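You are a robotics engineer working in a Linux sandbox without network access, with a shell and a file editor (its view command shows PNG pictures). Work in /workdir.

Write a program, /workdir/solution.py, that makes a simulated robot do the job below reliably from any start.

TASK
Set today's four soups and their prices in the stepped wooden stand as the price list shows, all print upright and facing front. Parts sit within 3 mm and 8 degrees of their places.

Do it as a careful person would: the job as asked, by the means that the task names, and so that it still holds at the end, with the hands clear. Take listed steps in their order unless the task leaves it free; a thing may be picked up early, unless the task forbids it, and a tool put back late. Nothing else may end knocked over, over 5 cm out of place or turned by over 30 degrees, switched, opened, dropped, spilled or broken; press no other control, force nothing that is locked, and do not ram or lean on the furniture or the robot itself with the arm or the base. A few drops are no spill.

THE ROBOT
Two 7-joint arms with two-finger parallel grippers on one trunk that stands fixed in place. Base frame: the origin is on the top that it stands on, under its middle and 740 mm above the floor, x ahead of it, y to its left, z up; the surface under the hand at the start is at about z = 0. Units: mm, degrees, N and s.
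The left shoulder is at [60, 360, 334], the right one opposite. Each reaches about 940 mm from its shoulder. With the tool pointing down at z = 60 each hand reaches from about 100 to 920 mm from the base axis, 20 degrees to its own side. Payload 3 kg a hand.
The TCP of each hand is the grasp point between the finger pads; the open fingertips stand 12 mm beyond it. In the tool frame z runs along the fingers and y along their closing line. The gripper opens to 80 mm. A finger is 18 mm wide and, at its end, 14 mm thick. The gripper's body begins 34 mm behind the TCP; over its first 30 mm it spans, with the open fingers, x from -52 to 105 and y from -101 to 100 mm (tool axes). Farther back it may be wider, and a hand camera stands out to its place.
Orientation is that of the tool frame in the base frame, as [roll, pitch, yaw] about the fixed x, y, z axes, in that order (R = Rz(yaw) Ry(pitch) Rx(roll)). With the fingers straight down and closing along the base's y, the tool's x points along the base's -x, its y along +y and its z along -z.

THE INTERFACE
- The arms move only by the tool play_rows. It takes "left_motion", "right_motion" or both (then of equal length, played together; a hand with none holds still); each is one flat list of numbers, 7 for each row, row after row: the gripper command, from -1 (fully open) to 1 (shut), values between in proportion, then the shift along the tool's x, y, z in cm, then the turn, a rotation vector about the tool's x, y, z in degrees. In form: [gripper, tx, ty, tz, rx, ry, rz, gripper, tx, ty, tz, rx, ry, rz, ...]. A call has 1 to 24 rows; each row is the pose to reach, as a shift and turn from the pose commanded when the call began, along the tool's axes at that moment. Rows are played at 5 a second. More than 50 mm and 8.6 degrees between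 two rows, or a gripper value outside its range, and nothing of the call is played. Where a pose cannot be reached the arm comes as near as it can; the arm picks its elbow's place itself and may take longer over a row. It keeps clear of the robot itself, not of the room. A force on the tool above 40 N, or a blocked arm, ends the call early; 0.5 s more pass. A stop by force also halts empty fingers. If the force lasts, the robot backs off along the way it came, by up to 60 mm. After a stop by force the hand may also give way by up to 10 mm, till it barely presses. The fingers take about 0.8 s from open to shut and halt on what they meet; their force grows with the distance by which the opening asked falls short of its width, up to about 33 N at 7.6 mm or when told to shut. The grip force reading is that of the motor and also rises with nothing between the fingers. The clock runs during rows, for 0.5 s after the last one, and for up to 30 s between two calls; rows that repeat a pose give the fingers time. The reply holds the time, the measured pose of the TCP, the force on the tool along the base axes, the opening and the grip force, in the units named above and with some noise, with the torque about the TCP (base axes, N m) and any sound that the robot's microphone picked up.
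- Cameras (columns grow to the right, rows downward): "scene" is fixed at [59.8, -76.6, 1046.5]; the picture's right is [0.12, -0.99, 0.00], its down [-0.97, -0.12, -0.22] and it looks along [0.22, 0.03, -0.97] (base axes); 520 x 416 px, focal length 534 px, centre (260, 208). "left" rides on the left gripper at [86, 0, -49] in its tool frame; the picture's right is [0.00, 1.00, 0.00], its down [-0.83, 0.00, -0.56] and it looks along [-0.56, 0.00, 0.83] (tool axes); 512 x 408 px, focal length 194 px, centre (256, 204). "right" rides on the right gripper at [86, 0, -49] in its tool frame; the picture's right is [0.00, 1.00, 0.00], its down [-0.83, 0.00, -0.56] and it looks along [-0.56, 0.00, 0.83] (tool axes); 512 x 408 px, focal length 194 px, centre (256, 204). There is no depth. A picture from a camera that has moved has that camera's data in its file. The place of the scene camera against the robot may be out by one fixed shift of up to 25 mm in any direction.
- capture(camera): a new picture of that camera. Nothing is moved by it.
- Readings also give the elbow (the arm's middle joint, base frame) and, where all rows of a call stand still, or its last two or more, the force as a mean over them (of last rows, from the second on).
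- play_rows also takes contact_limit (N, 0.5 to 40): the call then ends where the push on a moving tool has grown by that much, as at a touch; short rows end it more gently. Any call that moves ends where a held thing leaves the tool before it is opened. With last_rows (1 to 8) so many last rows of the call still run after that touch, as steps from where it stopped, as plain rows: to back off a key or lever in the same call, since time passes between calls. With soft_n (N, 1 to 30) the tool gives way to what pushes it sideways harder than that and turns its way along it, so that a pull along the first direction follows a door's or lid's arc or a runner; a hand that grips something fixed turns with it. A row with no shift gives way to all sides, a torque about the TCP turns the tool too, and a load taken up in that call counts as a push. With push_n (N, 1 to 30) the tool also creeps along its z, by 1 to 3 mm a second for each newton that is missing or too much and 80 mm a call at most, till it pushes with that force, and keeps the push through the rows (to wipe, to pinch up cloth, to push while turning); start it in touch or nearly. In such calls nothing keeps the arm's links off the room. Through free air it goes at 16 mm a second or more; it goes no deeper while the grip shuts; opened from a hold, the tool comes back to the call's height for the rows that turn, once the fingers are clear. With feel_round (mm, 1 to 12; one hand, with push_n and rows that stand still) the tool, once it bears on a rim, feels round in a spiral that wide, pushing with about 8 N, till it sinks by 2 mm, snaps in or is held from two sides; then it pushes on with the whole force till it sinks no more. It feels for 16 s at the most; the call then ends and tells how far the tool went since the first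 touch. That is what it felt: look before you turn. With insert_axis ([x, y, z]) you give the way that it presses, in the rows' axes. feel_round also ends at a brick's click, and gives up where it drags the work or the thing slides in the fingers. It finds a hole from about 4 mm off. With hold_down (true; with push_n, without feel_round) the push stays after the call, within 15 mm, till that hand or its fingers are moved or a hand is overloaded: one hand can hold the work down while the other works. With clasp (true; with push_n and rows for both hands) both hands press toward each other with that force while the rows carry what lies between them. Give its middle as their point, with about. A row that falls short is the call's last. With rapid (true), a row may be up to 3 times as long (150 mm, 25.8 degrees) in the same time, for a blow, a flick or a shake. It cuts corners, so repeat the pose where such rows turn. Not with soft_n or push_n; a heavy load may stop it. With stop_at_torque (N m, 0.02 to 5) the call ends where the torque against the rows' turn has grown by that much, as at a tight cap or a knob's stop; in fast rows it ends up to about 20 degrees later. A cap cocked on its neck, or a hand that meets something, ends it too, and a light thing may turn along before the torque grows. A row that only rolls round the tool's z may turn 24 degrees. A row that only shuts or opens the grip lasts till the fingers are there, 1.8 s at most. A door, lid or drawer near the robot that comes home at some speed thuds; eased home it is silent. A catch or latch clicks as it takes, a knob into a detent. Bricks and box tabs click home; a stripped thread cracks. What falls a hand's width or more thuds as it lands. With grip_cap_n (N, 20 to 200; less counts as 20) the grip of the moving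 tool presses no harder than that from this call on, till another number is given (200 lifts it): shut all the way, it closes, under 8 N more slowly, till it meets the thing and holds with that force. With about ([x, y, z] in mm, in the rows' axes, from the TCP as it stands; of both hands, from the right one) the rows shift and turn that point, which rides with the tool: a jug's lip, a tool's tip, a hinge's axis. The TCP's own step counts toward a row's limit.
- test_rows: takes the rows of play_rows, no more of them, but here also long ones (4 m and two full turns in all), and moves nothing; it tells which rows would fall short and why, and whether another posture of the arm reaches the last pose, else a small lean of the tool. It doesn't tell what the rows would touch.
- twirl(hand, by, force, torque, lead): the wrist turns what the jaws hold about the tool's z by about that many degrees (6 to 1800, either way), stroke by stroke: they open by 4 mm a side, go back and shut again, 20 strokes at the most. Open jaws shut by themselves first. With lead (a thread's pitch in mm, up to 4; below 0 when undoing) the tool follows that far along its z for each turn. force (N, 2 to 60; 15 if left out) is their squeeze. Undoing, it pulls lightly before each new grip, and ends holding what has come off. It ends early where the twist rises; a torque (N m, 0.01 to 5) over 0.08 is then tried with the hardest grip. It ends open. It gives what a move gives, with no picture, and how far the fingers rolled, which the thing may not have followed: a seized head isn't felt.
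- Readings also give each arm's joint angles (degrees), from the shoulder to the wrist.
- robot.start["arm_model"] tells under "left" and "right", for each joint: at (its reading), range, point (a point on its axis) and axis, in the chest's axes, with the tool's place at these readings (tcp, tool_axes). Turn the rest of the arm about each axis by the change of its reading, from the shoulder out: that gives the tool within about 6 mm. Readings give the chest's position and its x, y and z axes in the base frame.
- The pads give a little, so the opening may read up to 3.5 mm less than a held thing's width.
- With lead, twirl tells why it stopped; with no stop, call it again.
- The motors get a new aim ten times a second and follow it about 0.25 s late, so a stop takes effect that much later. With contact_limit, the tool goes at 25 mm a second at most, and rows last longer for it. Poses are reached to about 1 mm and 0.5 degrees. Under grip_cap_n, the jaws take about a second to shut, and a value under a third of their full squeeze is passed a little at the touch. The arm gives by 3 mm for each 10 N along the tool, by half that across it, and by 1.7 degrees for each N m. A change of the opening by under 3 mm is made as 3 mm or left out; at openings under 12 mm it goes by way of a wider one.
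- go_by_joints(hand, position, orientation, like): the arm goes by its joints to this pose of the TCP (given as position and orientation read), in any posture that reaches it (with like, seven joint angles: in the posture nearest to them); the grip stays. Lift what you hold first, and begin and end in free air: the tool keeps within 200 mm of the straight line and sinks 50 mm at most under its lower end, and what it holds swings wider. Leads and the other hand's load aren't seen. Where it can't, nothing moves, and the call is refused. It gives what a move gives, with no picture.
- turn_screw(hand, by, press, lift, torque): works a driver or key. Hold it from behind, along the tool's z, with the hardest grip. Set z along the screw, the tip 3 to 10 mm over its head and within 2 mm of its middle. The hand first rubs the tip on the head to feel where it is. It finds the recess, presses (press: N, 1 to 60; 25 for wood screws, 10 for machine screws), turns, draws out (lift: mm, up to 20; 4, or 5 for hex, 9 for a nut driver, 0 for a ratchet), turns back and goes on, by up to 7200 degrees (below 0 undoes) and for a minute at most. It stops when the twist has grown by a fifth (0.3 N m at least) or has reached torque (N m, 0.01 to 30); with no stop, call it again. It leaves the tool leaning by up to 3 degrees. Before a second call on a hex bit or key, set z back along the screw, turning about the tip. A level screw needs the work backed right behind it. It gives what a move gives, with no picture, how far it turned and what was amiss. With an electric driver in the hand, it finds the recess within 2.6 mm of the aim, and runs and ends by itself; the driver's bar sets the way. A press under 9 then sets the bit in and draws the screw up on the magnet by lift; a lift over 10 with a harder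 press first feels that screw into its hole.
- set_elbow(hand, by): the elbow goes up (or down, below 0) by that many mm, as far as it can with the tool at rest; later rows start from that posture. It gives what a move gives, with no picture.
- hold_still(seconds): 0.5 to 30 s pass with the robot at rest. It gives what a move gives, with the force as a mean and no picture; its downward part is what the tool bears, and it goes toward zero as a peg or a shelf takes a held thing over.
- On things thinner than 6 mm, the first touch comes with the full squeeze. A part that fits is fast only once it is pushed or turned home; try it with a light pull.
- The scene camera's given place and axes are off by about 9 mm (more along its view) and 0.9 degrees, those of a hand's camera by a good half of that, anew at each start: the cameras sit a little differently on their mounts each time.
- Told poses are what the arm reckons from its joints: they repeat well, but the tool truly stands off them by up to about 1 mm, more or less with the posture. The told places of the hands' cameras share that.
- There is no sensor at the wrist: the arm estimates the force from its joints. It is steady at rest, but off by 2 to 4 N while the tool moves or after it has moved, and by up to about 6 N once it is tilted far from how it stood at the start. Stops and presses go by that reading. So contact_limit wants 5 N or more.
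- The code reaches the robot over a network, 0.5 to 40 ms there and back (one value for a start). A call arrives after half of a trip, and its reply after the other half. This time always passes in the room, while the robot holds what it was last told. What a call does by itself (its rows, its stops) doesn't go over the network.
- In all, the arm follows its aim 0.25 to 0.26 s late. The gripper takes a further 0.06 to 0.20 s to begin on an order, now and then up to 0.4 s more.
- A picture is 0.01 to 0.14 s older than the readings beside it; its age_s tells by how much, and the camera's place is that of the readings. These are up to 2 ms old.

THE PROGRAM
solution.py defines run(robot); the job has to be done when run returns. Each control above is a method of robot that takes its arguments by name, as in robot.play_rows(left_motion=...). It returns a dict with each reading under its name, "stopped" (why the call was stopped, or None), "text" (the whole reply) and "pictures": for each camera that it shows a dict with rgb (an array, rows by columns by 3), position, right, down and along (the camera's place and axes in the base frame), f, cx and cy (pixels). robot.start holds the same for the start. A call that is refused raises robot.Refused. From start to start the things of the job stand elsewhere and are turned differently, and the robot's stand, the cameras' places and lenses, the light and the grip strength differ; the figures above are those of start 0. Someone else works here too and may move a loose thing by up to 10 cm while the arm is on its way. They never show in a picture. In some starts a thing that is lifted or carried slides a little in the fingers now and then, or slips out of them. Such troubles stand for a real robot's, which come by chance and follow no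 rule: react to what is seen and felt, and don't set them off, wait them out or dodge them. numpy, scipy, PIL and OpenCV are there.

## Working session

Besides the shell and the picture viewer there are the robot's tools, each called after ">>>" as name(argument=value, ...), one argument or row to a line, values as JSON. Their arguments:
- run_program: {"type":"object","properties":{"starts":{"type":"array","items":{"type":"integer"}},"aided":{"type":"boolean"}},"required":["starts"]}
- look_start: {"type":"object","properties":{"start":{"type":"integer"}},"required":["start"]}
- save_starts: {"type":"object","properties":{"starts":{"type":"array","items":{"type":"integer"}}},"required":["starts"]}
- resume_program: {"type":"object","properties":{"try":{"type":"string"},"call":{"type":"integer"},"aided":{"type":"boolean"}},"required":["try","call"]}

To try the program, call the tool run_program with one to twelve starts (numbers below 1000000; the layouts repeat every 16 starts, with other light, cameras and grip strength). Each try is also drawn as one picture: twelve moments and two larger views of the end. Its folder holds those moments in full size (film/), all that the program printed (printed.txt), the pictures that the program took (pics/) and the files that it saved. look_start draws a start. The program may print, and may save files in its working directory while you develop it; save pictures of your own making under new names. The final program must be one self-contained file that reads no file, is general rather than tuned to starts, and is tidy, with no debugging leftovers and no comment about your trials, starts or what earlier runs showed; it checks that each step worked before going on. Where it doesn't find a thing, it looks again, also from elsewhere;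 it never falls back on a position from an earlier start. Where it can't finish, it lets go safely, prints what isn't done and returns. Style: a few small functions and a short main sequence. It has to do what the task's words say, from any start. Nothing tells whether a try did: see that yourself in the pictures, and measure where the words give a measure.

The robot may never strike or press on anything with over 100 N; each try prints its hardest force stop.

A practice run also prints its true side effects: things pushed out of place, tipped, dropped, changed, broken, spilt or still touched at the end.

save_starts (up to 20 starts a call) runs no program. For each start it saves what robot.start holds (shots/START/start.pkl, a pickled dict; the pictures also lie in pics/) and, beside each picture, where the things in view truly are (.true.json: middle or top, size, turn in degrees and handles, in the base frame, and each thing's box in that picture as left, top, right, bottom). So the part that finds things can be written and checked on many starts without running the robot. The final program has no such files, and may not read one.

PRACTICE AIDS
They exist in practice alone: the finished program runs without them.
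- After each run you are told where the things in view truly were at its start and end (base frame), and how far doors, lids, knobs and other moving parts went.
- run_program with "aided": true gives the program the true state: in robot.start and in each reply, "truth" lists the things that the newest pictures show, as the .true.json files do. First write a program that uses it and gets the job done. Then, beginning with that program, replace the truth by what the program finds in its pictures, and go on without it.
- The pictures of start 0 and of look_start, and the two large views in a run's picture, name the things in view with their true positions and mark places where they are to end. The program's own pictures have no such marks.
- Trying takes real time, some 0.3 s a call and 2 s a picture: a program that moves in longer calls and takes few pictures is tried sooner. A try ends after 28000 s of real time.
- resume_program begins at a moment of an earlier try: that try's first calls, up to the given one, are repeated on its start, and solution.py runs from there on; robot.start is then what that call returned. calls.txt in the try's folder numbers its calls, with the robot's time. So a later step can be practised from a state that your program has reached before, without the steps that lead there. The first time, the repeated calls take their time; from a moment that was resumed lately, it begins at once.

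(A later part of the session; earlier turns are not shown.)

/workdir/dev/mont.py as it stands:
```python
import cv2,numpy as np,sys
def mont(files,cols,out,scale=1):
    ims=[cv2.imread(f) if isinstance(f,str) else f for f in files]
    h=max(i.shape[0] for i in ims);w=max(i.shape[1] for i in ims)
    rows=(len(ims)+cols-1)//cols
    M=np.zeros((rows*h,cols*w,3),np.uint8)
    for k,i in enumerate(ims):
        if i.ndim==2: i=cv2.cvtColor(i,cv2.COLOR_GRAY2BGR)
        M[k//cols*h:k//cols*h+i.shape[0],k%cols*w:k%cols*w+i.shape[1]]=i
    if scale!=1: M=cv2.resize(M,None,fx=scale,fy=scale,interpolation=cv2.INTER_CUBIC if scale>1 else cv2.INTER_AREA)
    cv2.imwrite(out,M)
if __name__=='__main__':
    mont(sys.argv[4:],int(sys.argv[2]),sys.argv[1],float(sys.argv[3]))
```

```bash
cd /workdir && cat src/g_rig.py src/h_survey.py
```

```text
# ------------------------------------------------------------------ moving

DOWN = np.diag([-1.0, 1, -1, 1])
FINGER_ROW = 38  # the fingertips reach up to this row below a picture's middle
TRAVEL_GAP = 12.0
BODY_GAP = 14.0  # the robot keeps at least this far from itself
TUCKED, ORDINARY = np.array([0, -30, 0, 120, 0, 75, 0]), np.array([150, 80, 70, 170, 70, 140, 200])


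class Rig:
    """The robot with its latest readings, moved so that it keeps clear of what is known to be there."""

    def __init__(self, robot, world):
        self.robot, self.world, self.reading = robot, world, robot.start
        self.arms = [Arm(name, robot.start) for name in ("right", "left")]
        self.random = np.random.default_rng(0)

    def call(self, control, **arguments):
        try:
            self.reading = getattr(self.robot, control)(**arguments)
        except self.robot.Refused as refusal:
            raise NoWay(f"{control} was refused: {refusal}")
        stopped = self.reading["stopped"]
        for arm in self.arms:
            arm.opening = round(self.reading[arm.name + "_opening"])
            if arm.load and (arm.opening < arm.load.width - 5 or "left the tool" in (stopped or "")):
                arm.load = None
                raise Trouble("a part slipped out of the fingers")
        return stopped

    def other(self, arm):
        return self.arms[arm is self.arms[0]]

    def joints(self, arm):
        return np.array(self.reading[arm.name + "_joint angles"])

    def tool(self, arm):
        return told_tool(self.reading, arm.name)

    def body(self, arm, q):
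        """The balls around an arm in a posture."""
        return np.r_[arm.foot_balls, np.c_[arm.balls(arm.frames(q))[0], LINK_BALLS[:, 4]]]

    def scene(self, arm, boxes, hand, other_posture=None):
        """What an arm carries and what it has to avoid; the other arm rests unless its posture is given."""
        other = self.other(arm)
        q = other.rest if other_posture is None else other_posture
        boxes = boxes + arm.foot_boxes + other.foot_boxes + [(other.tool(q) @ where, half) for where, half in other.hand()]
        return SimpleNamespace(boxes=stack(boxes), balls=np.r_[MAST_BALLS, self.body(other, q) + (0, 0, 0, BODY_GAP)], hand=stack(hand))

    def airspace(self, arm, hand, other_posture=None):
        """The scene for quick moves, which keep farther from everything."""
        scene = self.scene(arm, self.world.hazards(), hand, other_posture)
        scene.balls[:, 3] += 15
        return scene

    def hand_gaps(self, arm, tools, scene):
        """The room to spare around the hand at these tool poses."""
        return np.minimum(box_gaps(tools[:, None] @ scene.hand[0], scene.hand[1], scene.boxes).min(1), self.body_gaps(arm, tools, scene))

    def body_gaps(self, arm, tools, scene):
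        """The room to spare between the hand at these tool poses and the rest of the robot."""
        balls = np.r_[scene.balls, arm.foot_balls + (0, 0, 0, BODY_GAP)]
        gaps = point_gaps(balls[:, :3], tools[:, None] @ scene.hand[0], scene.hand[1]) - balls[:, 3:]
        gaps[..., HAND_BOXES:] += BODY_GAP * (np.arange(len(balls)) >= len(MAST_BALLS))[:, None]
        return gaps.min((1, 2))

    def link_gaps(self, arm, q, scene):
        """The room to spare around the arm's links in these postures."""
        frames = arm.frames(q)
        middles, radii = arm.balls(frames), LINK_BALLS[:, 4]

        def to_balls(mine, others, sizes):
            return (norm(middles[:, mine, None] - others, axis=-1) - radii[mine, None] - sizes).min((1, 2))

        def to_hand(mine):
            gaps = point_gaps(middles[:, mine], frames[:, -1:] @ scene.hand[0], scene.hand[1])
            return (gaps - radii[mine, None]).min((1, 2))

        return np.min([(point_gaps(middles, *scene.boxes) - radii[:, None]).min((1, 2)),
                       to_balls(slice(None), scene.balls[:, :3], scene.balls[:, 3]) - 4,
                       to_balls(slice(11, None), arm.foot_balls[:, :3], arm.foot_balls[:, 3]),
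                       to_balls(WRIST_BALLS, middles[:, None, UPPER_BALLS], radii[UPPER_BALLS]),
                       to_hand(UPPER_BALLS), to_hand(FORE_BALLS) + 10], 0)

    def gaps(self, arm, q, scene):
        return np.minimum(self.hand_gaps(arm, arm.frames(q)[:, -1], scene), self.link_gaps(arm, q, scene))

    def postures(self, arm, tool, scene, gap=TRAVEL_GAP):
        """The free postures for a tool pose, easiest first, with their costs."""
        q = arm.postures(tool)
        q = q[arm.slack(q).min(1) > 3]
        if not len(q):
            return q, np.zeros(0)
        gaps = self.link_gaps(arm, q, scene)
        costs = arm.strain(q) + np.maximum(40 - gaps, 0)
        order = [i for i in np.argsort(costs) if gaps[i] > gap]
        return q[order], costs[order]

    def route(self, arm, goal, scene, plain):
        """Postures to pass on a free way to the goal posture: a plain way if possible, else one found by chance."""
        begin = self.joints(arm)
        need = min(TRAVEL_GAP if plain else 25, self.gaps(arm, [begin, goal], scene).min() - 0.5)

        def free(a, b):
            q = np.linspace(a, b, 3 + int(np.abs(b - a).max() / 3))
            return all(self.gaps(arm, q[first::4], scene).min() > need for first in (2, 0, 1, 3) if first < len(q))

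        if plain and free(begin, goal):
            return [goal]
        trees = [(begin, [])], [(goal, [goal])]
        lifts = [arm.follow(q, shift(z=z) @ arm.tool(q)) for z in (70, 150) for q in (begin, goal) if plain]
        seeds = [path[-1] for path in lifts if path is not None]
        for count in range(600):
            guess = self.random.normal(begin + (goal - begin) * np.clip(self.random.uniform(-0.2, 1.2), 0, 1), 8 + count / 15)
            guess += self.random.uniform() * (TUCKED - guess) * (TUCKED != 0)
            q = seeds[count] if count < len(seeds) else np.clip(guess, -ORDINARY, ORDINARY)
            if arm.slack(q).min() < 3 or self.gaps(arm, q, scene)[0] <= need:
                continue
            joined = [next((way + [q] for end, way in sorted(tree, key=lambda node: norm(node[0] - q))[:2]
                            if free(end, q)), None) for tree in trees]
            if all(joined):
                way = [begin] + joined[0] + joined[1][-2::-1]
                for i in range(len(way) - 2, 0, -1):
                    if len(way) > 3 and free(way[i - 1], way[i + 1]):
                        del way[i]
                return way[1:]
            for tree, way in zip(trees, joined):
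                if way:
                    tree.append((q, way))
        raise NoWay(f"no free way for the {arm.name} arm")

    def hop(self, arm, a, b):
        """Go by the joints from posture a to b, in legs that keep the tool near a straight line."""
        places = arm.frames(np.linspace(a, b, 9))[:, -1, :3, 3]
        bow = norm(places - np.linspace(places[0], places[-1], 9), axis=1).max()
        if bow > 140 or places[:, 2].min() < places[::8, 2].min() - 35:
            self.hop(arm, a, (a + b) / 2)
            return self.hop(arm, (a + b) / 2, b)
        tool = arm.tool(b)
        stopped = self.call("go_by_joints", hand=arm.name, position=tool[:3, 3].tolist(), like=b.tolist(),
                            orientation=Rotation.from_matrix(tool[:3, :3]).as_euler("xyz", degrees=True).tolist())
        if stopped:
            raise Trouble(stopped)

    def travel(self, arm, goal):
        """Bring the arm through free air into a posture, after the other one has made room."""
        other = self.other(arm)
        if np.abs(between(self.tool(arm), arm.tool(goal))).max() < 3:
            return
        if goal is not arm.rest:
            self.rest(other)
        for tries_left in range(3, -1, -1):
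            way = self.route(arm, goal, self.airspace(arm, arm.hand(), self.joints(other)), plain=tries_left == 3)
            try:
                for q in way:
                    self.hop(arm, self.joints(arm), q)
                return
            except NoWay:
                if not tries_left:
                    raise

    def rest(self, arm):
        if norm(self.tool(arm)[:3, 3] - arm.tool(arm.rest)[:3, 3]) > 30:
            self.travel(arm, arm.rest)

    def rows(self, arm, goal, stride):
        way = between(self.tool(arm), goal)
        count = int(min(24, np.ceil(max(norm(way[:3]) / stride, norm(way[3:]) / 6, 1))))
        return [value for part in np.linspace(0, 1, count + 1)[1:]
                for value in (arm.command, *(way[:3] * part / 10).tolist(), *(way[3:] * part).tolist())]

    def slide(self, arm, goal, stride=30.0, **limits):
        """Move the tool straight to a pose; tells why it was stopped, if it was."""
        return self.call("play_rows", **{arm.name + "_motion": self.rows(arm, goal, stride)}, **limits)

    def can_slide(self, arm, goal):
        reply = self.robot.test_rows(**{arm.name + "_motion": self.rows(arm, goal, 30.0)})
        return "fall short" not in reply["text"]

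    def grip(self, arm, opening):
        arm.command = float(1 - opening / 40)
        self.call("play_rows", **{arm.name + "_motion": [arm.command, 0, 0, 0, 0, 0, 0] * 2})

    def picture(self, arm):
        self.call("hold_still", seconds=0.5)
        shot = self.robot.capture(camera=arm.name)["pictures"][arm.name]
        view = View(shot, arm, self.tool(arm), np.concatenate([MAST_BALLS] + [self.body(a, self.joints(a)) for a in self.arms]))
        if self.world.settled:
            self.world.check_stand(view)
        return view

    def viewpoints(self, arm, corners, worth, heading):
        """Free postures from which a hand's camera sees these rectangles, as (worth of the view, posture)."""
        stride = 1 + len(corners) // 20
        q, cameras = arm.lookouts[::stride], arm.lookout_tools[::stride] @ arm.mount @ arm.mount_error
        sharp = np.concatenate([sharpness(some, arm.focal, corners, FINGER_ROW) for some in np.array_split(cameras, 8)])
        liking = 1 / (1 + arm.strain(q) / 1000 + np.abs(q - self.joints(arm)).sum(1) / 2000)
        for view in self.world.views:
            liking[norm(cameras[:, :3, 3] - view.camera[:3, 3], axis=1) < 40] *= 0.5
        if heading is not None:
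            liking *= cameras[:, :3, 0] @ turn(2, heading)[:3, 0] > 0.75
        bounds, screens = worth(sharp) * liking, self.world.screens() + arm.foot_boxes + self.other(arm).foot_boxes
        scene, found = self.airspace(arm, arm.hand()), [(0, None)]
        for batch in np.array_split(np.argsort(-bounds), len(q) // 50):
            if bounds[batch[0]] * 0.9 <= max(value for value, _ in found):
                break
            for i in batch[self.gaps(arm, q[batch], scene) > TRAVEL_GAP + 2]:
                blocked = hidden(cameras[i, :3, 3], probes(corners).reshape(-1, 3), screens, np.r_[scene.balls, self.body(arm, q[i])])
                found.append((worth(sharp[i] * ~blocked.reshape(len(corners), -1).any(1)) * liking[i], q[i]))
        return found[1:]

    def look(self, corners, worth, least=0.0, arms=None, heading=None):
        """Take and keep the picture of these rectangles that is worth most, if one is worth more than least."""
        for _ in range(8):
            options = [(value, arm, q) for arm in arms or self.arms for value, q in self.viewpoints(arm, corners, worth, heading)]
            value, arm, q = max(options, key=lambda option: option[0], default=(least, None, None))
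            if value <= least:
                return None
            try:
                self.travel(arm, q)
            except NoWay:
                arm.give_up_lookouts_near(q)
                continue
            self.world.views.append(self.picture(arm))
            return self.world.views[-1]


# ------------------------------------------------------------------ looking around

def gain(have, need):
    """The worth of a view: how much nearer it brings rectangles to being seen as finely as needed."""
    before = np.minimum(np.array(have) / need, 1) ** 2
    return lambda sharp: np.maximum(np.minimum(sharp / need, 1) ** 2 - before, 0).sum(-1)


def cover(rig, corners, need, count, least, arms=None):
    """Take up to count pictures, so that these rectangles are seen as finely as needed."""
    for _ in range(count if len(corners) else 0):
        have = np.max([view.sharpness(corners, rig.world.screens()) for view in rig.world.views] + [0 * corners[:, 0, 0]], 0)
        if not rig.look(corners, gain(have, need), least, arms):
            return


def table_patches(spots, half):
    return rectangles(np.array([shift(x, y, 18) for x, y in spots]).reshape(-1, 4, 4), (half, half))


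def overlook(rig):
    """Take a few pictures of the whole table with each hand."""
    for arm in rig.arms:
        side = np.sign(arm.shoulder[1])
        cover(rig, table_patches(itertools.product(range(30, 720, 95), side * np.arange(-100, 720, 100)), 5), 0.4, 3, 2, [arm])


def calibrate(rig):
    """Fit the stand and the cameras' mounts together, in close pictures from all sides."""
    world = rig.world
    corners = rectangles(world.stand @ shift(z=50), STAND_HALF + 15)[None]
    for arm, heading in itertools.product(rig.arms, range(0, 360, 90)):
        rig.look(corners, gain([0], 1.0), 0.1, [arm], heading)
    for pockets, reaches in ((False, [12, 8, 5, 3]), (True, [2, 2, 2])):
        world.stand, share = fit(world.stand, [20, 20, 0, 0, 0, 5], world.views, stand_model(pockets=pockets), reaches, rig.arms)
    if share < 0.7:
        raise Trouble("the stand was not seen clearly")


def study_list(rig):
    """Read the price list from close by."""
    world = rig.world
    for _ in range(3):
        view = rig.look(rectangles(world.board @ shift(y=135, z=5), (215, 115))[None], gain([0], 1.2))
        if view:
            board, share = fit(find_list(world.views), [20, 15, 20, 2, 5, 3], [view], list_model, [12, 8, 5, 3, 2, 2])
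            if share > 0.65:
                world.board, world.wanted = board, read_list(view, board)
                return
    raise Trouble("the price list could not be read")


def take_stock(world):
    """Keep the parts that the pictures still show where they stood, and add those that they show elsewhere."""
    world.parts = [part for part in world.parts if part.is_there(world.views, world.screens(part))]
    world.parts += find_parts(world.views, world.screens())
    for part in world.parts:
        part.refit(world.views, world.screens(part))
        part.study(world.views, world.screens(part))


def coincide(a, b):
    way = inverse(a.pose) @ b.pose
    return norm(way[:3, 3]) < 6 and np.abs(np.diag(way)).min() > 0.94


def read_parts(rig, parts):
    """Look at the fronts of these parts until all are legible or no viewpoint shows more."""
    world = rig.world
    for _ in range(30):
        faces = [face for part in parts if part in world.parts for face in part.unread()]
        view = faces and rig.look(np.array([face[0] for face in faces]), gain([face[1] for face in faces], LEGIBLE * 1.1), 0.1)
        if not view:
            return
        for part in list(world.parts):
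            screens = world.screens(part)
            if view in clearest(world.views, part.pose[:3, 3], screens):
                if not part.has_its_colour([view], screens):
                    world.parts.remove(part)
                    continue
                part.refit(world.views, screens)
                part.study(world.views, screens)


def survey(rig):
    """Find and read the loose parts, and chart whatever else takes up room on the table."""
    world = rig.world
    take_stock(world)
    for _ in range(3):
        known = list(world.parts)
        spots = [(low + high) / 2 for low, high in tiles(world.unexplained(rig.arms), 30)]
        cover(rig, table_patches([spot for spot in spots if spot[0] < world.edges[0] - 150], 6), 0.7, 6, 0.5)
        read_parts(rig, world.parts)
        take_stock(world)
        if world.parts == known:
            break
    world.clutter = [box(*np.transpose(tile), (0, PROP_HEIGHT)) for tile in tiles(world.unexplained(rig.arms), 50)]


def find_furniture(rig):
    """Find the stand, the list and the table's edges for the first time."""
    world = rig.world
    rig.look(rectangles(shift(560) @ turn(2, -90) @ turn(0, LIST_LEAN) @ shift(y=150), (330, 150))[None], gain([0], 1.0))
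    world.stand, world.board = find_stand(world.views, bare_chart(world.views, (3, 13))), find_list(world.views)
    if world.stand is None or world.board is None:
        raise Trouble("the stand or the price list was not found")
    world.measure_table()
    calibrate(rig)
    study_list(rig)
    world.measure_table()


def find_stand_again(rig):
    world, model = rig.world, stand_model(rig.world.contents())
    rig.look(rectangles(world.stand @ shift(z=50), STAND_HALF + 60)[None], gain([0], 1.0))
    if fit(world.stand, [3, 3, 0, 0, 0, 1], world.views, model, [3, 2])[1] < 0.6:
        found = find_stand(world.views, bare_chart(world.views, (3, 13)))
        world.stand = world.stand if found is None else found
    world.stand, share = fit(world.stand, [3, 3, 0, 0, 0, 1], world.views, stand_model(world.contents()), [3, 2])
    if share < 0.6:
        raise Trouble("the stand was not seen clearly")


def get_bearings(rig):
    """Look over the whole table afresh."""
    world = rig.world
    world.settled, world.views = False, []
    if not world.wanted:
        world.edges = None
    overlook(rig)
    if world.wanted:
        find_stand_again(rig)
    else:
        find_furniture(rig)
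    world.settled = True
```

```bash
cd /workdir && cat src/i_plan.py src/j_handle.py src/k_job.py
```

```text
# ------------------------------------------------------------------ choosing how to move a part

LEAST_GAP = 2.5
CARRY_HEIGHT = STAND_HEIGHT + TRAVEL_GAP + 4  # of a part's underside
PALM = stack(hand_boxes(0)[FINGERS:])
TILTS = 0, 12, -12, 24, -24, 35, -35, 48, -48, 58, -58


def grasps(part, where, rough):
    """Yields the ways to hold a part that rests in this pose, easiest first.

    Rough ones close on it askew or rolled and let it turn between the pads; they only serve to get it out of a tight place.
    """
    up = np.abs(where[2, :3]).argmax()
    offsets = (0,) if up == part.half.argmax() else (0, 25, -25, 42, -42, 55, -55) if part.bar else (0, 7, -7)
    options = itertools.product([axis for axis in range(3) if axis != up and part.half[axis] < 30], (0, 180), TILTS, (8, 1),
                                offsets,
                                (0, 15, -15, 30, -30, 45, -45)[:7 if rough else 1], (0, 11, -11, 20, -20)[:5 if rough else 1])
    for cost, across, flip, tilt, depth, offset, skew, roll in sorted(
            (40 * (across != 1) + 2 * abs(tilt) + 8 * (8 - depth) + abs(offset) + abs(skew) * (5 if part.bar else 2) + 12 * abs(roll),
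             across, flip, tilt, depth, offset, skew, roll) for across, flip, tilt, depth, offset, skew, roll in options):
        side = unit(where[:3, across] * (1, 1, 0))
        level = pose(where[:3, 3], np.c_[np.cross(side, (0, 0, -1)), side, (0, 0, -1)]) @ turn(2, flip)
        tips = np.abs(turn(1, tilt)[2, :3]) @ (9, 0, TIP) + LEAST_GAP + 0.2
        point = level @ shift(offset, 0, -max(part.half[up] - depth, tips - part.half[up]))
        width, slant = 2 * part.half[across], np.radians(abs(skew))
        span = (width + 18 * np.sin(slant)) / np.cos(slant) if part.bar \
            else width * np.cos(slant) + 2 * part.half[3 - up - across] * np.sin(slant)
        in_hand = inverse(point @ turn(1, tilt)) @ where
        if abs(tilt) < 20 or box_gaps(in_hand[None, None], part.half[None], PALM) > LEAST_GAP:
            yield SimpleNamespace(part=part, cost=cost, across=across, width=width, span=span + 0.35 * abs(roll), in_hand=in_hand,
                                  tool=point @ turn(2, skew) @ turn(0, roll) @ turn(1, tilt), attitude=pose((0, 0, 0), where[:3, :3]))


def ways_up(tool, underside):
    """Lines of tool poses that raise a part for carrying: straight up, or out from under something."""
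    top = CARRY_HEIGHT - underside
    yield [tool, shift(z=top) @ tool]
    for x, y in 50 * turn(2, np.arange(0, 360, 45))[:, :2, 0]:
        yield [shift(*step) @ tool for step in ((0, 0, 0), (0, 0, 27), (x, y, 36), (x, y, top))]


class Site:
    """The surroundings of a pose in which a part is taken or left."""

    def __init__(self, rig, part, where):
        self.rig, self.part, self.where = rig, part, where
        self.obstacles = rig.world.obstacles(part)
        poses, halves = stack(self.obstacles)
        near = point_gaps(where[None, :3, 3], poses, halves)[0] < 230
        self.near = poses[near], halves[near]

    def opening(self, tool, openings):
        """The first of these openings with which the hand has room here, and that room."""
        for opening in openings:
            poses, halves = stack(hand_boxes(opening))
            gaps = box_gaps(tool @ poses[None], halves, self.near)[0]
            if gaps.min() > LEAST_GAP or gaps[FINGERS:].min() <= LEAST_GAP:
                break
        return opening, gaps.min()

    def lets_turn(self, held):
        """Whether the part has room to swing into the pose that the closing fingers give it."""
        poses = [shift(z=5) @ self.where @ twist(between(self.where, held) * part) for part in (0.3, 0.65, 1)]
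        return self.where[2, 3] > 20 or box_gaps(np.array([poses]), np.tile(self.part.half, (3, 1)), self.near).min() > 1.5

    def approach(self, arm, tool, in_hand, openings):
        """How an arm gets down to this tool pose, and up again with the part; None if it can't."""
        rig = self.rig
        opening, gap = self.opening(tool, openings)
        if gap <= LEAST_GAP or not self.lets_turn(tool @ in_hand) \
                or any(arm is other and norm(between(tool, failed)) < 10 for other, failed in rig.world.failures):
            return None
        empty = rig.scene(arm, self.obstacles, hand_boxes(opening))
        postures, costs = rig.postures(arm, tool, empty, 8)
        if not len(postures) or rig.hand_gaps(arm, tool[None], empty)[0] <= LEAST_GAP:
            return None
        hand = hand_boxes(opening) + [(in_hand, self.part.half)]
        loaded, high = rig.scene(arm, self.obstacles, hand), rig.airspace(arm, hand)
        for way in ways_up(tool, (tool @ in_hand)[2, 3] - np.abs((tool @ in_hand)[2, :3]) @ self.part.half):
            tools = np.concatenate([np.linspace(a, b, 8) for a, b in zip(way, way[1:])])
            tools = tools[tools[:, 2, 3] > tool[2, 3] + 13]
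            if rig.hand_gaps(arm, tools[-1:], high)[0] > TRAVEL_GAP and rig.hand_gaps(arm, tools, loaded).min() > LEAST_GAP:
                for q, cost in list(zip(postures, costs))[:9:4]:
                    path = arm.follow(q, *way[1:])
                    if path is not None and rig.link_gaps(arm, path, loaded).min() > 8 and rig.gaps(arm, path[-1:], high)[0] > TRAVEL_GAP:
                        cost += arm.strain(path[-1]) / 3 + 12 * max(8 - gap, 0) + 4 * (openings[0] - opening) + 20 * (len(way) - 2)
                        cost += 15 * max(20 - rig.body_gaps(arm, tool[None], empty)[0], 0)
                        return SimpleNamespace(where=self.where, way=way, posture=path[-1], opening=opening, cost=cost)

    def pick(self, arm, grasp):
        return self.approach(arm, grasp.tool, grasp.in_hand, grasp.span + np.array([16, 11, 7]))

    def put(self, arm, grasp):
        return self.approach(arm, self.where @ inverse(grasp.in_hand), grasp.in_hand, [grasp.width + 8])

    def moves(self, step, holds):
        """Yields the arms and grasps, out of these holds, with which a step (pick or put) can be done here."""
        for grasp in holds:
            if self.opening(grasp.tool, [grasp.span + 7])[1] > LEAST_GAP:
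                for arm in self.rig.arms:
                    if approach := step(self, arm, grasp):
                        yield SimpleNamespace(arm=arm, grasp=grasp, pick=approach, cost=grasp.cost + approach.cost)


def first(items, count=None):
    return next(iter(items), None) if count is None else list(itertools.islice(items, count))


def plan_move(rig, part, end):
    """The easiest way to carry a part to a pose in one plain grasp; None if there is none."""
    source, target, best = Site(rig, part, part.pose), Site(rig, part, end), None
    for grasp, arm in itertools.product(grasps(part, part.pose, False), rig.arms):
        if best and grasp.cost + 60 > best.cost:
            break
        if source.opening(grasp.tool, [grasp.span + 7])[1] > LEAST_GAP:
            put = target.put(arm, grasp)
            pick = put and source.pick(arm, grasp)
            if pick and not (best and best.cost < grasp.cost + pick.cost + put.cost):
                best = SimpleNamespace(arm=arm, grasp=grasp, pick=pick, put=put, cost=grasp.cost + pick.cost + put.cost)
    return best


def free_spots(rig, part):
    """Spots on the table with room around them, roomiest and nearest to the part first."""
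    spots = np.array(list(itertools.product(range(180, 560, 35), range(-560, 480, 35), [20])), float)
    poses, halves = stack(rig.world.obstacles(part)[1:] + rig.arms[0].foot_boxes + rig.arms[1].foot_boxes)
    tall = poses[:, 2, 3] + (np.abs(poses[:, 2, :3]) * halves).sum(1) > PROP_HEIGHT + 3
    room = (point_gaps(spots, poses, halves) - np.where(tall, 70, 25)).min(1) - part.half[0]
    costs = norm(spots - part.pose[:3, 3], axis=1) - 8 * np.minimum(room, 50)
    return [shift(*spots[i, :2]) for i in np.argsort(costs) if room[i] > 0]


def turns_needed(part, where):
    """How many quarter turns about the fingers' closing line it takes to bring a part upright."""
    up = where[2, :3]
    return (1, 2 if part.bar else 1, 0 if up[2] > 0 else 2)[np.abs(up).argmax()]


def ways_to_right(part):
    """Yields grasps, each with an attitude nearer to upright in which it can leave the part on the table."""
    for lean, grasp, sense in itertools.product((4, 13), grasps(part, part.pose, False), (1, -1)):
        attitude = pose((0, 0, 0), part.pose[:3, :3]) @ turn(grasp.across, sense * (90 - lean * (not part.bar)))
        if turns_needed(part, attitude) < turns_needed(part, part.pose):
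            poses, halves = stack(hand_boxes(grasp.width))
            poses = resting(shift(), part.half, attitude) @ inverse(grasp.in_hand) @ poses
            if (poses[:, 2, 3] - (np.abs(poses[:, 2, :3]) * halves).sum(1)).min() > LEAST_GAP:
                yield SimpleNamespace(**vars(grasp) | {"attitude": attitude})


def plan_relay(rig, part, holds, suits):
    """A way to set a part down on a free spot that suits, with one of these holds; None if there is none."""
    moves = sorted(first(Site(rig, part, part.pose).moves(Site.pick, holds), 8), key=lambda move: move.cost)
    for spot in free_spots(rig, part)[:60] if moves else ():
        options = []
        for yaw, move in itertools.product(range(0, 360, 60), moves):
            site = Site(rig, part, resting(spot @ turn(2, yaw), part.half, move.grasp.attitude))
            if put := site.put(move.arm, move.grasp):
                options.append((move.cost + put.cost, site, put, move))
        for _, site, put, move in sorted(options, key=lambda option: option[0]):
            if suits(site):
                move.put = put
                return move


# ------------------------------------------------------------------ handling

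TOUCH = 8.0  # N


@contextlib.contextmanager
def visit(rig, arm, approach):
    """Hover over a site, and be above it again afterwards; an approach that goes wrong is not tried again."""
    try:
        rig.travel(arm, approach.posture)
        try:
            yield
        finally:
            for tool in approach.way[1:]:
                if tool[2, 3] > rig.tool(arm)[2, 3] + 3:
                    rig.slide(arm, tool, 15)
    except NoWay:
        rig.world.failures.append((arm, approach.way[0]))
        raise


def lower(rig, arm, tools, short=0.0):
    """Go down along these poses until a touch, which may come up to short before the last one."""
    for tool in tools:
        if not rig.can_slide(arm, tool):
            raise NoWay(f"the {arm.name} arm cannot go down here")
        if rig.slide(arm, tool, 12, contact_limit=TOUCH) and rig.tool(arm)[2, 3] > tools[-1][2, 3] + short + 1.5:
            rig.world.failures.append((arm, tools[-1]))
            raise Trouble("the hand met something on its way down")


def seen_in_hand(view, load, guess):
    """The pose in the tool frame at which a picture shows the held part, and the share of its edges that agree."""
    free = np.arange(3) != load.across
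    seen, share = fit(view.tool @ guess, np.r_[4 * free, 8 * ~free] + 0.3, [view], load.part.model([]), [6, 4, 2, 2])
    return inverse(view.tool) @ seen, share


def take(rig, move):
    """Grip a part where a last picture shows it, and lift it."""
    world, arm, grasp, part = rig.world, move.arm, move.grasp, move.grasp.part
    rig.grip(arm, move.pick.opening)
    with visit(rig, arm, move.pick):
        seen = copy.copy(part)
        share = seen.settle([rig.picture(arm)], world.screens(part))
        note("take", share, between(part.pose, seen.pose)[[0, 1, 5]], rig.joints(arm).round())
        if share < 0.5 or not coincide(part, seen):
            raise Trouble("a part is no longer where it was")
        way = move.pick.way = [seen.pose @ inverse(part.pose) @ tool for tool in move.pick.way]
        lower(rig, arm, way[-2::-1])
        miss = between(rig.tool(arm), way[0])
        rig.grip(arm, 0)
        if abs(arm.opening - grasp.width) > 3:
            rig.grip(arm, move.pick.opening)
            world.failures.append((arm, way[0]))
            raise Trouble("the fingers did not close on the part")
        grasp.in_hand = twist(miss * (1, 0, 1, 0, 1, 0)) @ grasp.in_hand
        arm.load, part.handled, world.views = grasp, True, []
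        part.sharp *= part.upright
        world.parts.remove(part)
        grasp.looked, share = seen_in_hand(rig.picture(arm), grasp, grasp.in_hand)
        note("gripped", share, between(grasp.in_hand, grasp.looked), miss)


def has_slid(view):
    """Whether a picture shows the held part elsewhere between the fingers than before; if so, it is noted where."""
    load = view.arm.load
    seen, share = seen_in_hand(view, load, load.looked)
    slide = between(load.looked, seen)
    note("held", share, slide)
    if False:
        load.in_hand, load.looked = load.in_hand @ twist(slide), seen
        return True


def carry(rig, arm, put):
    """Bring the held part over its goal, anew if it has slid; gives the approach and a picture from there."""
    for _ in range(3):
        with visit(rig, arm, put):
            view = rig.picture(arm)
        if not has_slid(view):
            return put, view
        put = Site(rig, arm.load.part, put.where).put(arm, arm.load)
        if not put:
            break
    raise NoWay("a part has slid too far in the fingers")


def let_go(rig, arm, opening):
    arm.load = None
    rig.grip(arm, opening)


def set_down(rig, arm, put):
    """Leave the held part on the table, and see how it stands."""
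    world, part = rig.world, arm.load.part
    put, _ = carry(rig, arm, put)
    with visit(rig, arm, put):
        lower(rig, arm, put.way[-2:0:-1] + [shift(z=-8) @ put.way[0]], 18)
        note("set", between(put.way[0], rig.tool(arm))[:3])
        let_go(rig, arm, put.opening)
    level = np.abs(put.where[2, :3]).argmax()
    lean = Rotation.align_vectors([0, 0, np.sign(put.where[2, level])], put.where[:3, level])[0]
    part.pose = resting(shift(*put.where[:2, 3]), part.half, pose((0, 0, 0), lean.as_matrix() @ put.where[:3, :3]))
    world.parts.append(part)
    world.views = []
    rig.look(rectangles(shift(*part.pose[:3, 3]), (part.half[0] + 10,) * 2)[None], gain([0], 0.9), arms=[arm])
    there = part.is_there(world.views, world.screens(part))
    part.refit(world.views, world.screens(part))
    note("stands", there, between(put.where, part.pose))
    if not there:
        raise Trouble("a part did not stay where it was set down")


def aim(rig, view, place):
    """The tool pose that seats the held part, by what a picture shows of the stand."""
    world = rig.world
    stand, share = fit(world.stand, [3, 3, 0, 0, 0, 1], [view], stand_model(world.contents()), [3, 2])
    note("aim", share, between(world.stand, stand)[[0, 1, 5]])
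    if share > 0.6:
        world.stand = stand
    return world.pocket(place) @ inverse(view.arm.load.in_hand)


def insert(rig, arm, put, place):
    """Seat the held part in its pocket, by feel if it meets the rim, and see that it sits there."""
    world, part = rig.world, arm.load.part
    put, view = carry(rig, arm, put)
    with visit(rig, arm, put):
        seat = aim(rig, view, place)
        put.way = [seat @ inverse(put.way[0]) @ tool for tool in put.way]
        lower(rig, arm, put.way[-2:0:-1] + [shift(z=POCKET_DEPTH + 5) @ seat])
        view = rig.picture(arm)
        if has_slid(view):
            raise NoWay("a part has slid in the fingers")
        seat = aim(rig, view, place)
        lower(rig, arm, [shift(z=POCKET_DEPTH + 3) @ seat, shift(z=-5) @ seat], POCKET_DEPTH + 9)
        note("insert", between(world.pocket(place), rig.tool(arm) @ arm.load.in_hand), rig.reading[arm.name + "_wrist_force"])
        if rig.tool(arm)[2, 3] > seat[2, 3] + 2.5:
            rig.call("play_rows", **{arm.name + "_motion": [1, 0, 0, 0, 0, 0, 0] * 4}, push_n=TOUCH, feel_round=4,
                     insert_axis=(-rig.tool(arm)[2, :3]).tolist())
            note("felt", between(world.pocket(place), rig.tool(arm) @ arm.load.in_hand), str(rig.reading["stopped"])[:80])
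        if rig.tool(arm)[2, 3] > seat[2, 3] + 4:
            raise NoWay("a part did not go into its pocket")
        let_go(rig, arm, put.opening)
        world.placed[place] = part
    view = rig.picture(arm)
    world.stand = fit(world.stand, [3, 3, 0, 0, 0, 1], [view], stand_model(world.contents()), [3, 2])[0]
    seen, share = fit(world.pocket(place), [2, 2, 4, 2, 4, 2], [view], part.model(world.screens(part)), [4, 2, 2])
    note("seated", share, between(world.pocket(place), seen))


# ------------------------------------------------------------------ the job
READABLE = 0.55  # pixels a millimetre


def agreement(world, place, part):
    """Above 0 where a part is seen to stand upright and to bear the print that belongs in a pocket."""
    if not (part.upright and part.sharp[BOTTOM] and part.sharp[FRONT] > READABLE):
        return -0.01
    return likeness(world.wanted[place], part.print) - (0.8 if part.bar else 0.976)


def match(world):
    """The loose part for each empty pocket: one whose print agrees, else one not read well yet, else none."""
    places = [place for place in world.wanted if place not in world.placed]
    scores = np.c_[np.full((len(places), len(world.parts)), -9.0), np.full((len(places),) * 2, -1.0)]
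    for (row, place), (column, part) in itertools.product(enumerate(places), enumerate(world.parts)):
        if part.bar == (place[1] == 0):
            score = agreement(world, place, part)
            scores[row, column] = score + 2 if score > 0 else score if part.sharp[FRONT] < 0.7 else -9
    return {places[row]: world.parts[column] for row, column in zip(*linear_sum_assignment(scores, maximize=True))
            if column < len(world.parts)}


def stays_reachable(rig, part):
    """Whether a hand could still get at a part with all pockets filled."""
    if not part.reachable:
        full = copy.copy(rig)
        full.world = copy.copy(rig.world)
        full.world.parts = []
        full.world.placed = {place: Part(BLOCK if place[1] else BAR, None) for place in rig.world.wanted}
        part.reachable = bool(first(Site(full, part, part.pose).moves(Site.pick, grasps(part, part.pose, False))))
    return part.reachable


def relay(rig, part, end):
    """Set a part down in the open, nearer to upright, where it can be read and taken on to a pose."""
    onward = first(Site(rig, part, end).moves(Site.put, grasps(part, end, False)), 4)

    def suits(site):
        if turns_needed(part, site.where):
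            return True
        front = rectangles(site.where @ part.faces[FRONT], part.half[::2])[None]
        return (not onward or any(site.put(move.arm, move.grasp) for move in onward)) and (
            part.sharp[FRONT] > READABLE or any(value > 0.6 for arm in rig.arms for value, _ in rig.viewpoints(arm, front, gain([0], 1), None)))

    move = plan_relay(rig, part, ways_to_right(part), suits) or plan_relay(rig, part, grasps(part, part.pose, True), suits)
    if move:
        note("relay", move.arm.name, part.pose[:3, 3], move.put.where[:3, 3], move.cost, move.put.cost)
        take(rig, move)
        set_down(rig, move.arm, move.put)
        read_parts(rig, [part])
    return move


def advance(rig, matches):
    """Make the next move towards filling the stand, from its lowest step up and from the mast outwards."""
    world = rig.world
    posts = np.array([(0, 0)] + [arm.shoulder[:2] for arm in rig.arms])
    place = min(matches, key=lambda place: (place[0], norm(world.pocket(place)[:2, 3] - posts, axis=1).min()))
    part = matches[place]
    for other, end in sorted(matches.items()):
        if end is not part and not stays_reachable(rig, end) and relay(rig, end, world.pocket(other)):
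            return
    if move := agreement(world, place, part) > 0 and plan_move(rig, part, world.pocket(place)):
        note("==", place, move.arm.name, part.pose[:2, 3], move.cost, likeness(world.wanted[place], part.print))
        take(rig, move)
        return insert(rig, move.arm, move.put, place)
    near = sorted(matches, key=lambda other: norm(matches[other].pose[:3, 3] - part.pose[:3, 3]))
    near = near[:1] + [other for other in near[1:4] if not matches[other].handled]
    if not any(relay(rig, matches[other], world.pocket(other)) for other in near):
        raise Trouble("no hand can get at a part")


def fill_stand(rig):
    for _ in range(90):
        matches = match(rig.world)
        if not matches:
            return
        try:
            advance(rig, matches)
        except NoWay:
            free_hands(rig)


def free_hands(rig):
    """Set down whatever a hand still holds."""
    for arm in rig.arms:
        part = arm.load and arm.load.part
        for spot in free_spots(rig, part) if part else ():
            for yaw in range(0, 360, 60):
                put = arm.load and Site(rig, part, resting(spot @ turn(2, yaw), part.half, arm.load.attitude)).put(arm, arm.load)
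                if put:
                    set_down(rig, arm, put)


def run(robot):
    rig = Rig(robot, World())
    rows = [float(value) for k in range(1, 5) for value in (-1, 2 * k, 0, -4 * k, 0, 0, 0)]
    rig.call("play_rows", left_motion=rows, right_motion=rows)
    for _ in range(10):
        try:
            rig.world.settled = False
            free_hands(rig)
            get_bearings(rig)
            survey(rig)
            fill_stand(rig)
            break
        except Trouble as trouble:
            print("Looking again:", trouble)
    for arm in rig.arms:
        rig.rest(arm)
    print("Empty:", [place for place in rig.world.wanted if place not in rig.world.placed])
```

```bash
cd /workdir && cat dev/hook_log.py dev/hook_drop.py dev/ld.py mk.sh && ls runs | tail -15 && ls runs/025_start9 && nproc && free -g
```

```text
import pickle, time, traceback
OUT=[]; SHOTS=[]; RIG=[]
def note(tag,*a):
    f=lambda v: np.round(v,1 if np.ndim(v) else 2).tolist() if isinstance(v,(np.ndarray,float,np.floating,list)) else v
    OUT.append('%4d %3d '%(RIG[0].reading['time'],len(SHOTS))+tag+' '+' '.join(str(f(v)) for v in a))
    open('notes.txt','a').write(OUT[-1]+'\n')
_run=run; _Rig=Rig
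class Rig(_Rig):
    def __init__(s,*a): _Rig.__init__(s,*a); RIG.append(s)
def _init(self,*a):
    Exception.__init__(self,*a); r=RIG[0]
    note('!!'+type(self).__name__,str(a[0])[:200],*[r.tool(x)[:3,3].round() for x in r.arms],[f.name for f in traceback.extract_stack()[-6:-1] if f.name[0]!='<'].__repr__())
Trouble.__init__=_init
_survey=survey
def survey(rig):
    _survey(rig); w=rig.world; M=match(w)
    note('survey','parts',len(w.parts),'matched',len(M),'of',len(w.wanted)-len(w.placed),'clutter',len(w.clutter),'unread',sum(p.sharp[0]<=READABLE for p in w.parts),
         'lying',*[np.r_[p.pose[:3,3],p.pose[2,:3]] for p in w.parts if p.pose[2,2]<.9],'cpu',round(time.process_time()))
    STATES.append(dict(n=len(SHOTS),stand=w.stand,clutter=w.clutter,placed=list(w.placed),parts=[(p.bar,p.pose,p.sharp.copy(),p.print) for p in w.parts]))
STATES=[]
def run(robot):
    t0=time.time()
    class R:
        Refused=robot.Refused; start=robot.start
        def __getattr__(s,k): return getattr(robot,k)
        def capture(s,camera):
            rig=RIG[0]; world=rig.world
            r=robot.capture(camera=camera); a=[a for a in rig.arms if a.name==camera][0]
            SHOTS.append(dict(r['pictures'][camera],name=camera,tool=rig.tool(a),q=[rig.joints(x) for x in rig.arms],opening=a.opening,truth=r.get('truth',[]),
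               load=a.load and (a.load.part.bar,a.load.in_hand,a.load.across,a.load.width),stand=world.stand,contents=world.contents(),placed=list(world.placed)))
            return r
    try:
        _run(R())
    finally:
        rig=RIG[0]; world=rig.world
        print('real',round(time.time()-t0),'cpu',round(time.process_time()),'pics',len(SHOTS))
        pickle.dump(dict(shots=SHOTS,states=STATES,start=dict(robot.start),stand=world.stand,board=world.board,edges=world.edges,clutter=world.clutter,wanted=world.wanted,
            mounts={a.name:a.mount_error for a in rig.arms},parts=[(p.bar,p.pose,p.sharp,p.print) for p in world.parts]),open('log.pkl','wb'))

_insert=insert; RND=np.random.default_rng(int(time.time()*1000)%100000); KEEP=RND.integers(2,15)
def insert(rig,arm,put,place):
    w=rig.world
    if len(w.placed)<KEEP: return _insert(rig,arm,put,place)
    part=arm.load.part; rig.travel(arm,put.posture); mode=RND.choice(['above','over','over'])
    if mode=='above': goal=shift(z=RND.uniform(12,put.way[-1][2,3]-put.way[0][2,3]))@put.way[0]
    else:
        p=apply(w.stand,[RND.uniform(-140,140),RND.uniform(-90,90),0]); t=rig.tool(arm); d=p[:2]-t[:2,3]; d*=min(1,90/norm(d))
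        goal=shift(*d,RND.uniform(0,30))@t@turn(2,RND.uniform(-25,25))
        if rig.hand_gaps(arm,goal[None],rig.airspace(arm,arm.hand()))[0]<12: goal=t
    if rig.can_slide(arm,goal): rig.slide(arm,goal,contact_limit=8)
    at=rig.tool(arm)@arm.load.in_hand; arm.load=None; rig.grip(arm,50); rig.slide(arm,put.way[-1])
    w.settled=False; w.views=[]; n=len(SHOTS)
    for h in range(0,360,90): rig.look(rectangles(w.stand @ shift(z=50), STAND_HALF + 15)[None], gain([0], 1.0), 0.1, [arm], h)
    note('drop',mode,part.bar,place,apply(inverse(w.stand),at[:3,3]),n,len(SHOTS)); del w.wanted[place]; w.views=[]
    STATES.append(dict(drop=mode,bar=part.bar,at=at,first=n,n=len(SHOTS),stand=w.stand,placed=list(w.placed),parts=[(p.bar,p.pose,p.sharp.copy(),p.print) for p in w.parts]))
    if sum('drop' in s for s in STATES)>=6: w.wanted={k:v for k,v in w.wanted.items() if k in w.placed}
import sys,glob,pickle,time; sys.path.insert(0,'/workdir/dev')
import numpy as np,cv2
from mont import mont
np.set_printoptions(suppress=True,precision=2,linewidth=170)
def load_src():
    import types
    m=types.ModuleType('m'); 
    for f in sorted(glob.glob('/workdir/src/*.py')): exec(compile(open(f).read(),f,'exec'),m.__dict__)
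    return m
m=load_src(); globals().update({k:v for k,v in m.__dict__.items() if not k.startswith('__')})
def data(path):
    d=pickle.load(open(path,'rb')); arms={h:Arm(h,d['start']) for h in('left','right')}; V=[]
    for s in d['log']:
        if s['name']!='scene':
            b=np.r_[MAST_BALLS,arms['left'].foot_balls,arms['right'].foot_balls]
            v=View(s,arms[s['name']],s['tool'],b); v.tag=s['tag']; v.raw=s['rgb']; V.append(v)
    return d,arms,V
def tpose(t): return shift(*t['centre'])@turn(2,t['yaw'])
def xyy(T): return np.r_[T[:3,3],np.degrees(np.arctan2(T[1,0],T[0,0]))]
def rectv(v,T,w,h,s,img=None):
    a,b=np.meshgrid((np.arange(int(w*s))+.5)/s-w/2,h/2-(np.arange(int(h*s))+.5)/s)
    p=v.project(apply(T,np.stack([a,b,0*a],-1))).astype(np.float32)
    return cv2.remap(v.raw[...,::-1].copy() if img is None else img,p[...,0],p[...,1],cv2.INTER_CUBIC)
def cached(s):
    d,arms,V=data(f'/workdir/runs/006_start{s}/log.pkl'); T,me=pickle.load(open('/workdir/dev/cal.pkl','rb'))[s]
    for h in arms: arms[h].mount_error=me[h]
    return d,arms,V,T
def survey_log(path):
    d=pickle.load(open(path+'/log.pkl','rb'))
    class R: start=d['start']
    w=World(); rig=Rig(R,w); A={a.name:a for a in rig.arms}
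    for h in A: A[h].mount_error=d['mounts'][h]
    for s in d['shots']:
        A[s['name']].opening=s['opening']
        v=View(s,A[s['name']],s['tool'],np.concatenate([MAST_BALLS]+[rig.body(a,q) for a,q in zip(rig.arms,s['q'])])); v.raw=s['rgb']; w.views.append(v)
    for a in rig.arms: a.opening=80.
    w.stand,w.board,w.edges,w.clutter,w.wanted=[d[k] for k in('stand','board','edges','clutter','wanted')]
    for bar,P,sh,pr in d['parts']:
        p=Part(BAR if bar else BLOCK,P); p.sharp,p.print=sh,pr; w.parts.append(p)
    return d,rig,w
def draw_world(w,truth=(),bg=None):
    if bg is None: bg=bare_chart(w.views,(3,13))
    im=cv2.cvtColor(np.uint8(60+195*bg.T[::-1,::-1]).copy(),cv2.COLOR_GRAY2BGR)
    px=lambda p:np.int32(np.c_[799-(p[:,1]+800)/2,449-(p[:,0]+100)/2])
    def dr(b,c):
        pts=apply(b[0],b[1]*np.array(list(m.itertools.product((-1,1),repeat=3)))); cv2.polylines(im,[cv2.convexHull(px(pts))],True,c,1)
    for b in w.clutter: dr(b,(255,120,0))
    for p in w.parts:
        dr(p.box,(0,160,0)); a=px(apply(p.pose,[(0,0,0),(0,-30,0)])); cv2.line(im,tuple(map(int,a[0])),tuple(map(int,a[1])),(0,0,255))
        cv2.putText(im,'%.1f'%p.sharp[0],tuple(map(int,a[0]+(8,-6))),0,.35,(200,0,200))
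    return im
def worlds():
    start,W=pickle.load(open('/workdir/dev/worlds.pkl','rb'))
    class R: pass
    R.start=start; rig=Rig(R,World()); 
    def get(s):
        d=W[s]; w=World(); rig.world=w
        w.stand,w.board,w.edges,w.clutter,w.wanted=[d[k] for k in('stand','board','edges','clutter','wanted')]
        for bar,P,sh,pr,l in d['parts']:
            p=Part(BAR if bar else BLOCK,P); p.sharp,p.print,p.name=sh.copy(),pr,l; w.parts.append(p)
        return w
    return rig,get
def exec_log(path):
    d=pickle.load(open(path+'/log.pkl','rb'))
    class R: start=d['start']
    w=World(); rig=Rig(R,w); A={a.name:a for a in rig.arms}
    for h in A: A[h].mount_error=d['mounts'][h]
    w.stand,w.board,w.edges,w.clutter,w.wanted=[d[k] for k in('stand','board','edges','clutter','wanted')]
    def view(i):
        s=d['shots'][i]; a=A[s['name']]; a.opening=s['opening']
        if a.red_gain is None and i!=(j:=[k for k,x in enumerate(d['shots']) if x['name']==s['name']][0]): view(j); a.opening=s['opening']
        L=s['load']; a.load=L and m.SimpleNamespace(part=Part(BAR if L[0] else BLOCK,s['tool']@L[1]),in_hand=L[1],across=L[2] if len(L)>2 else 1,width=L[3] if len(L)>2 else 16)
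        v=View(s,a,s['tool'],np.concatenate([MAST_BALLS]+[rig.body(a,q) for a,q in zip(rig.arms,s['q'])])); v.raw=s['rgb']; v.s=s; v.held=a.load; a.load=None
        return v
    return d,rig,w,view
def overlay(v,sets,crop=(156,60,356,360),z=3,gain=1.6):
    x0,y0,x1,y1=crop
    im=cv2.resize(np.uint8(np.clip(255*(v.raw[y0:y1,x0:x1,::-1]/255.)**(1/gain),0,255)),None,fx=z,fy=z,interpolation=cv2.INTER_CUBIC)
    for pts,c in sets:
        for p in v.project(pts):
            q=(p+0.5-(x0,y0))*z-0.5
            if abs(q).max()<5000: cv2.circle(im,tuple(np.int32(q*16)),16,c,-1,cv2.LINE_AA,4)
    return im
cat src/*.py dev/hook_log.py > solution.py; python -c "import solution"
021_start5
022_start5
023_start4
023_start5
024_start4
025_start0
025_start1
025_start10
025_start12
025_start14
025_start2
025_start3
025_start6
025_start8
025_start9
calls.txt
film
film.png
log.pkl
notes.txt
pics
printed.txt
solution.py
2
               total        used        free      shared  buff/cache   available
Mem:               3           0           2           0           1           3
Swap:              0           0           0
```

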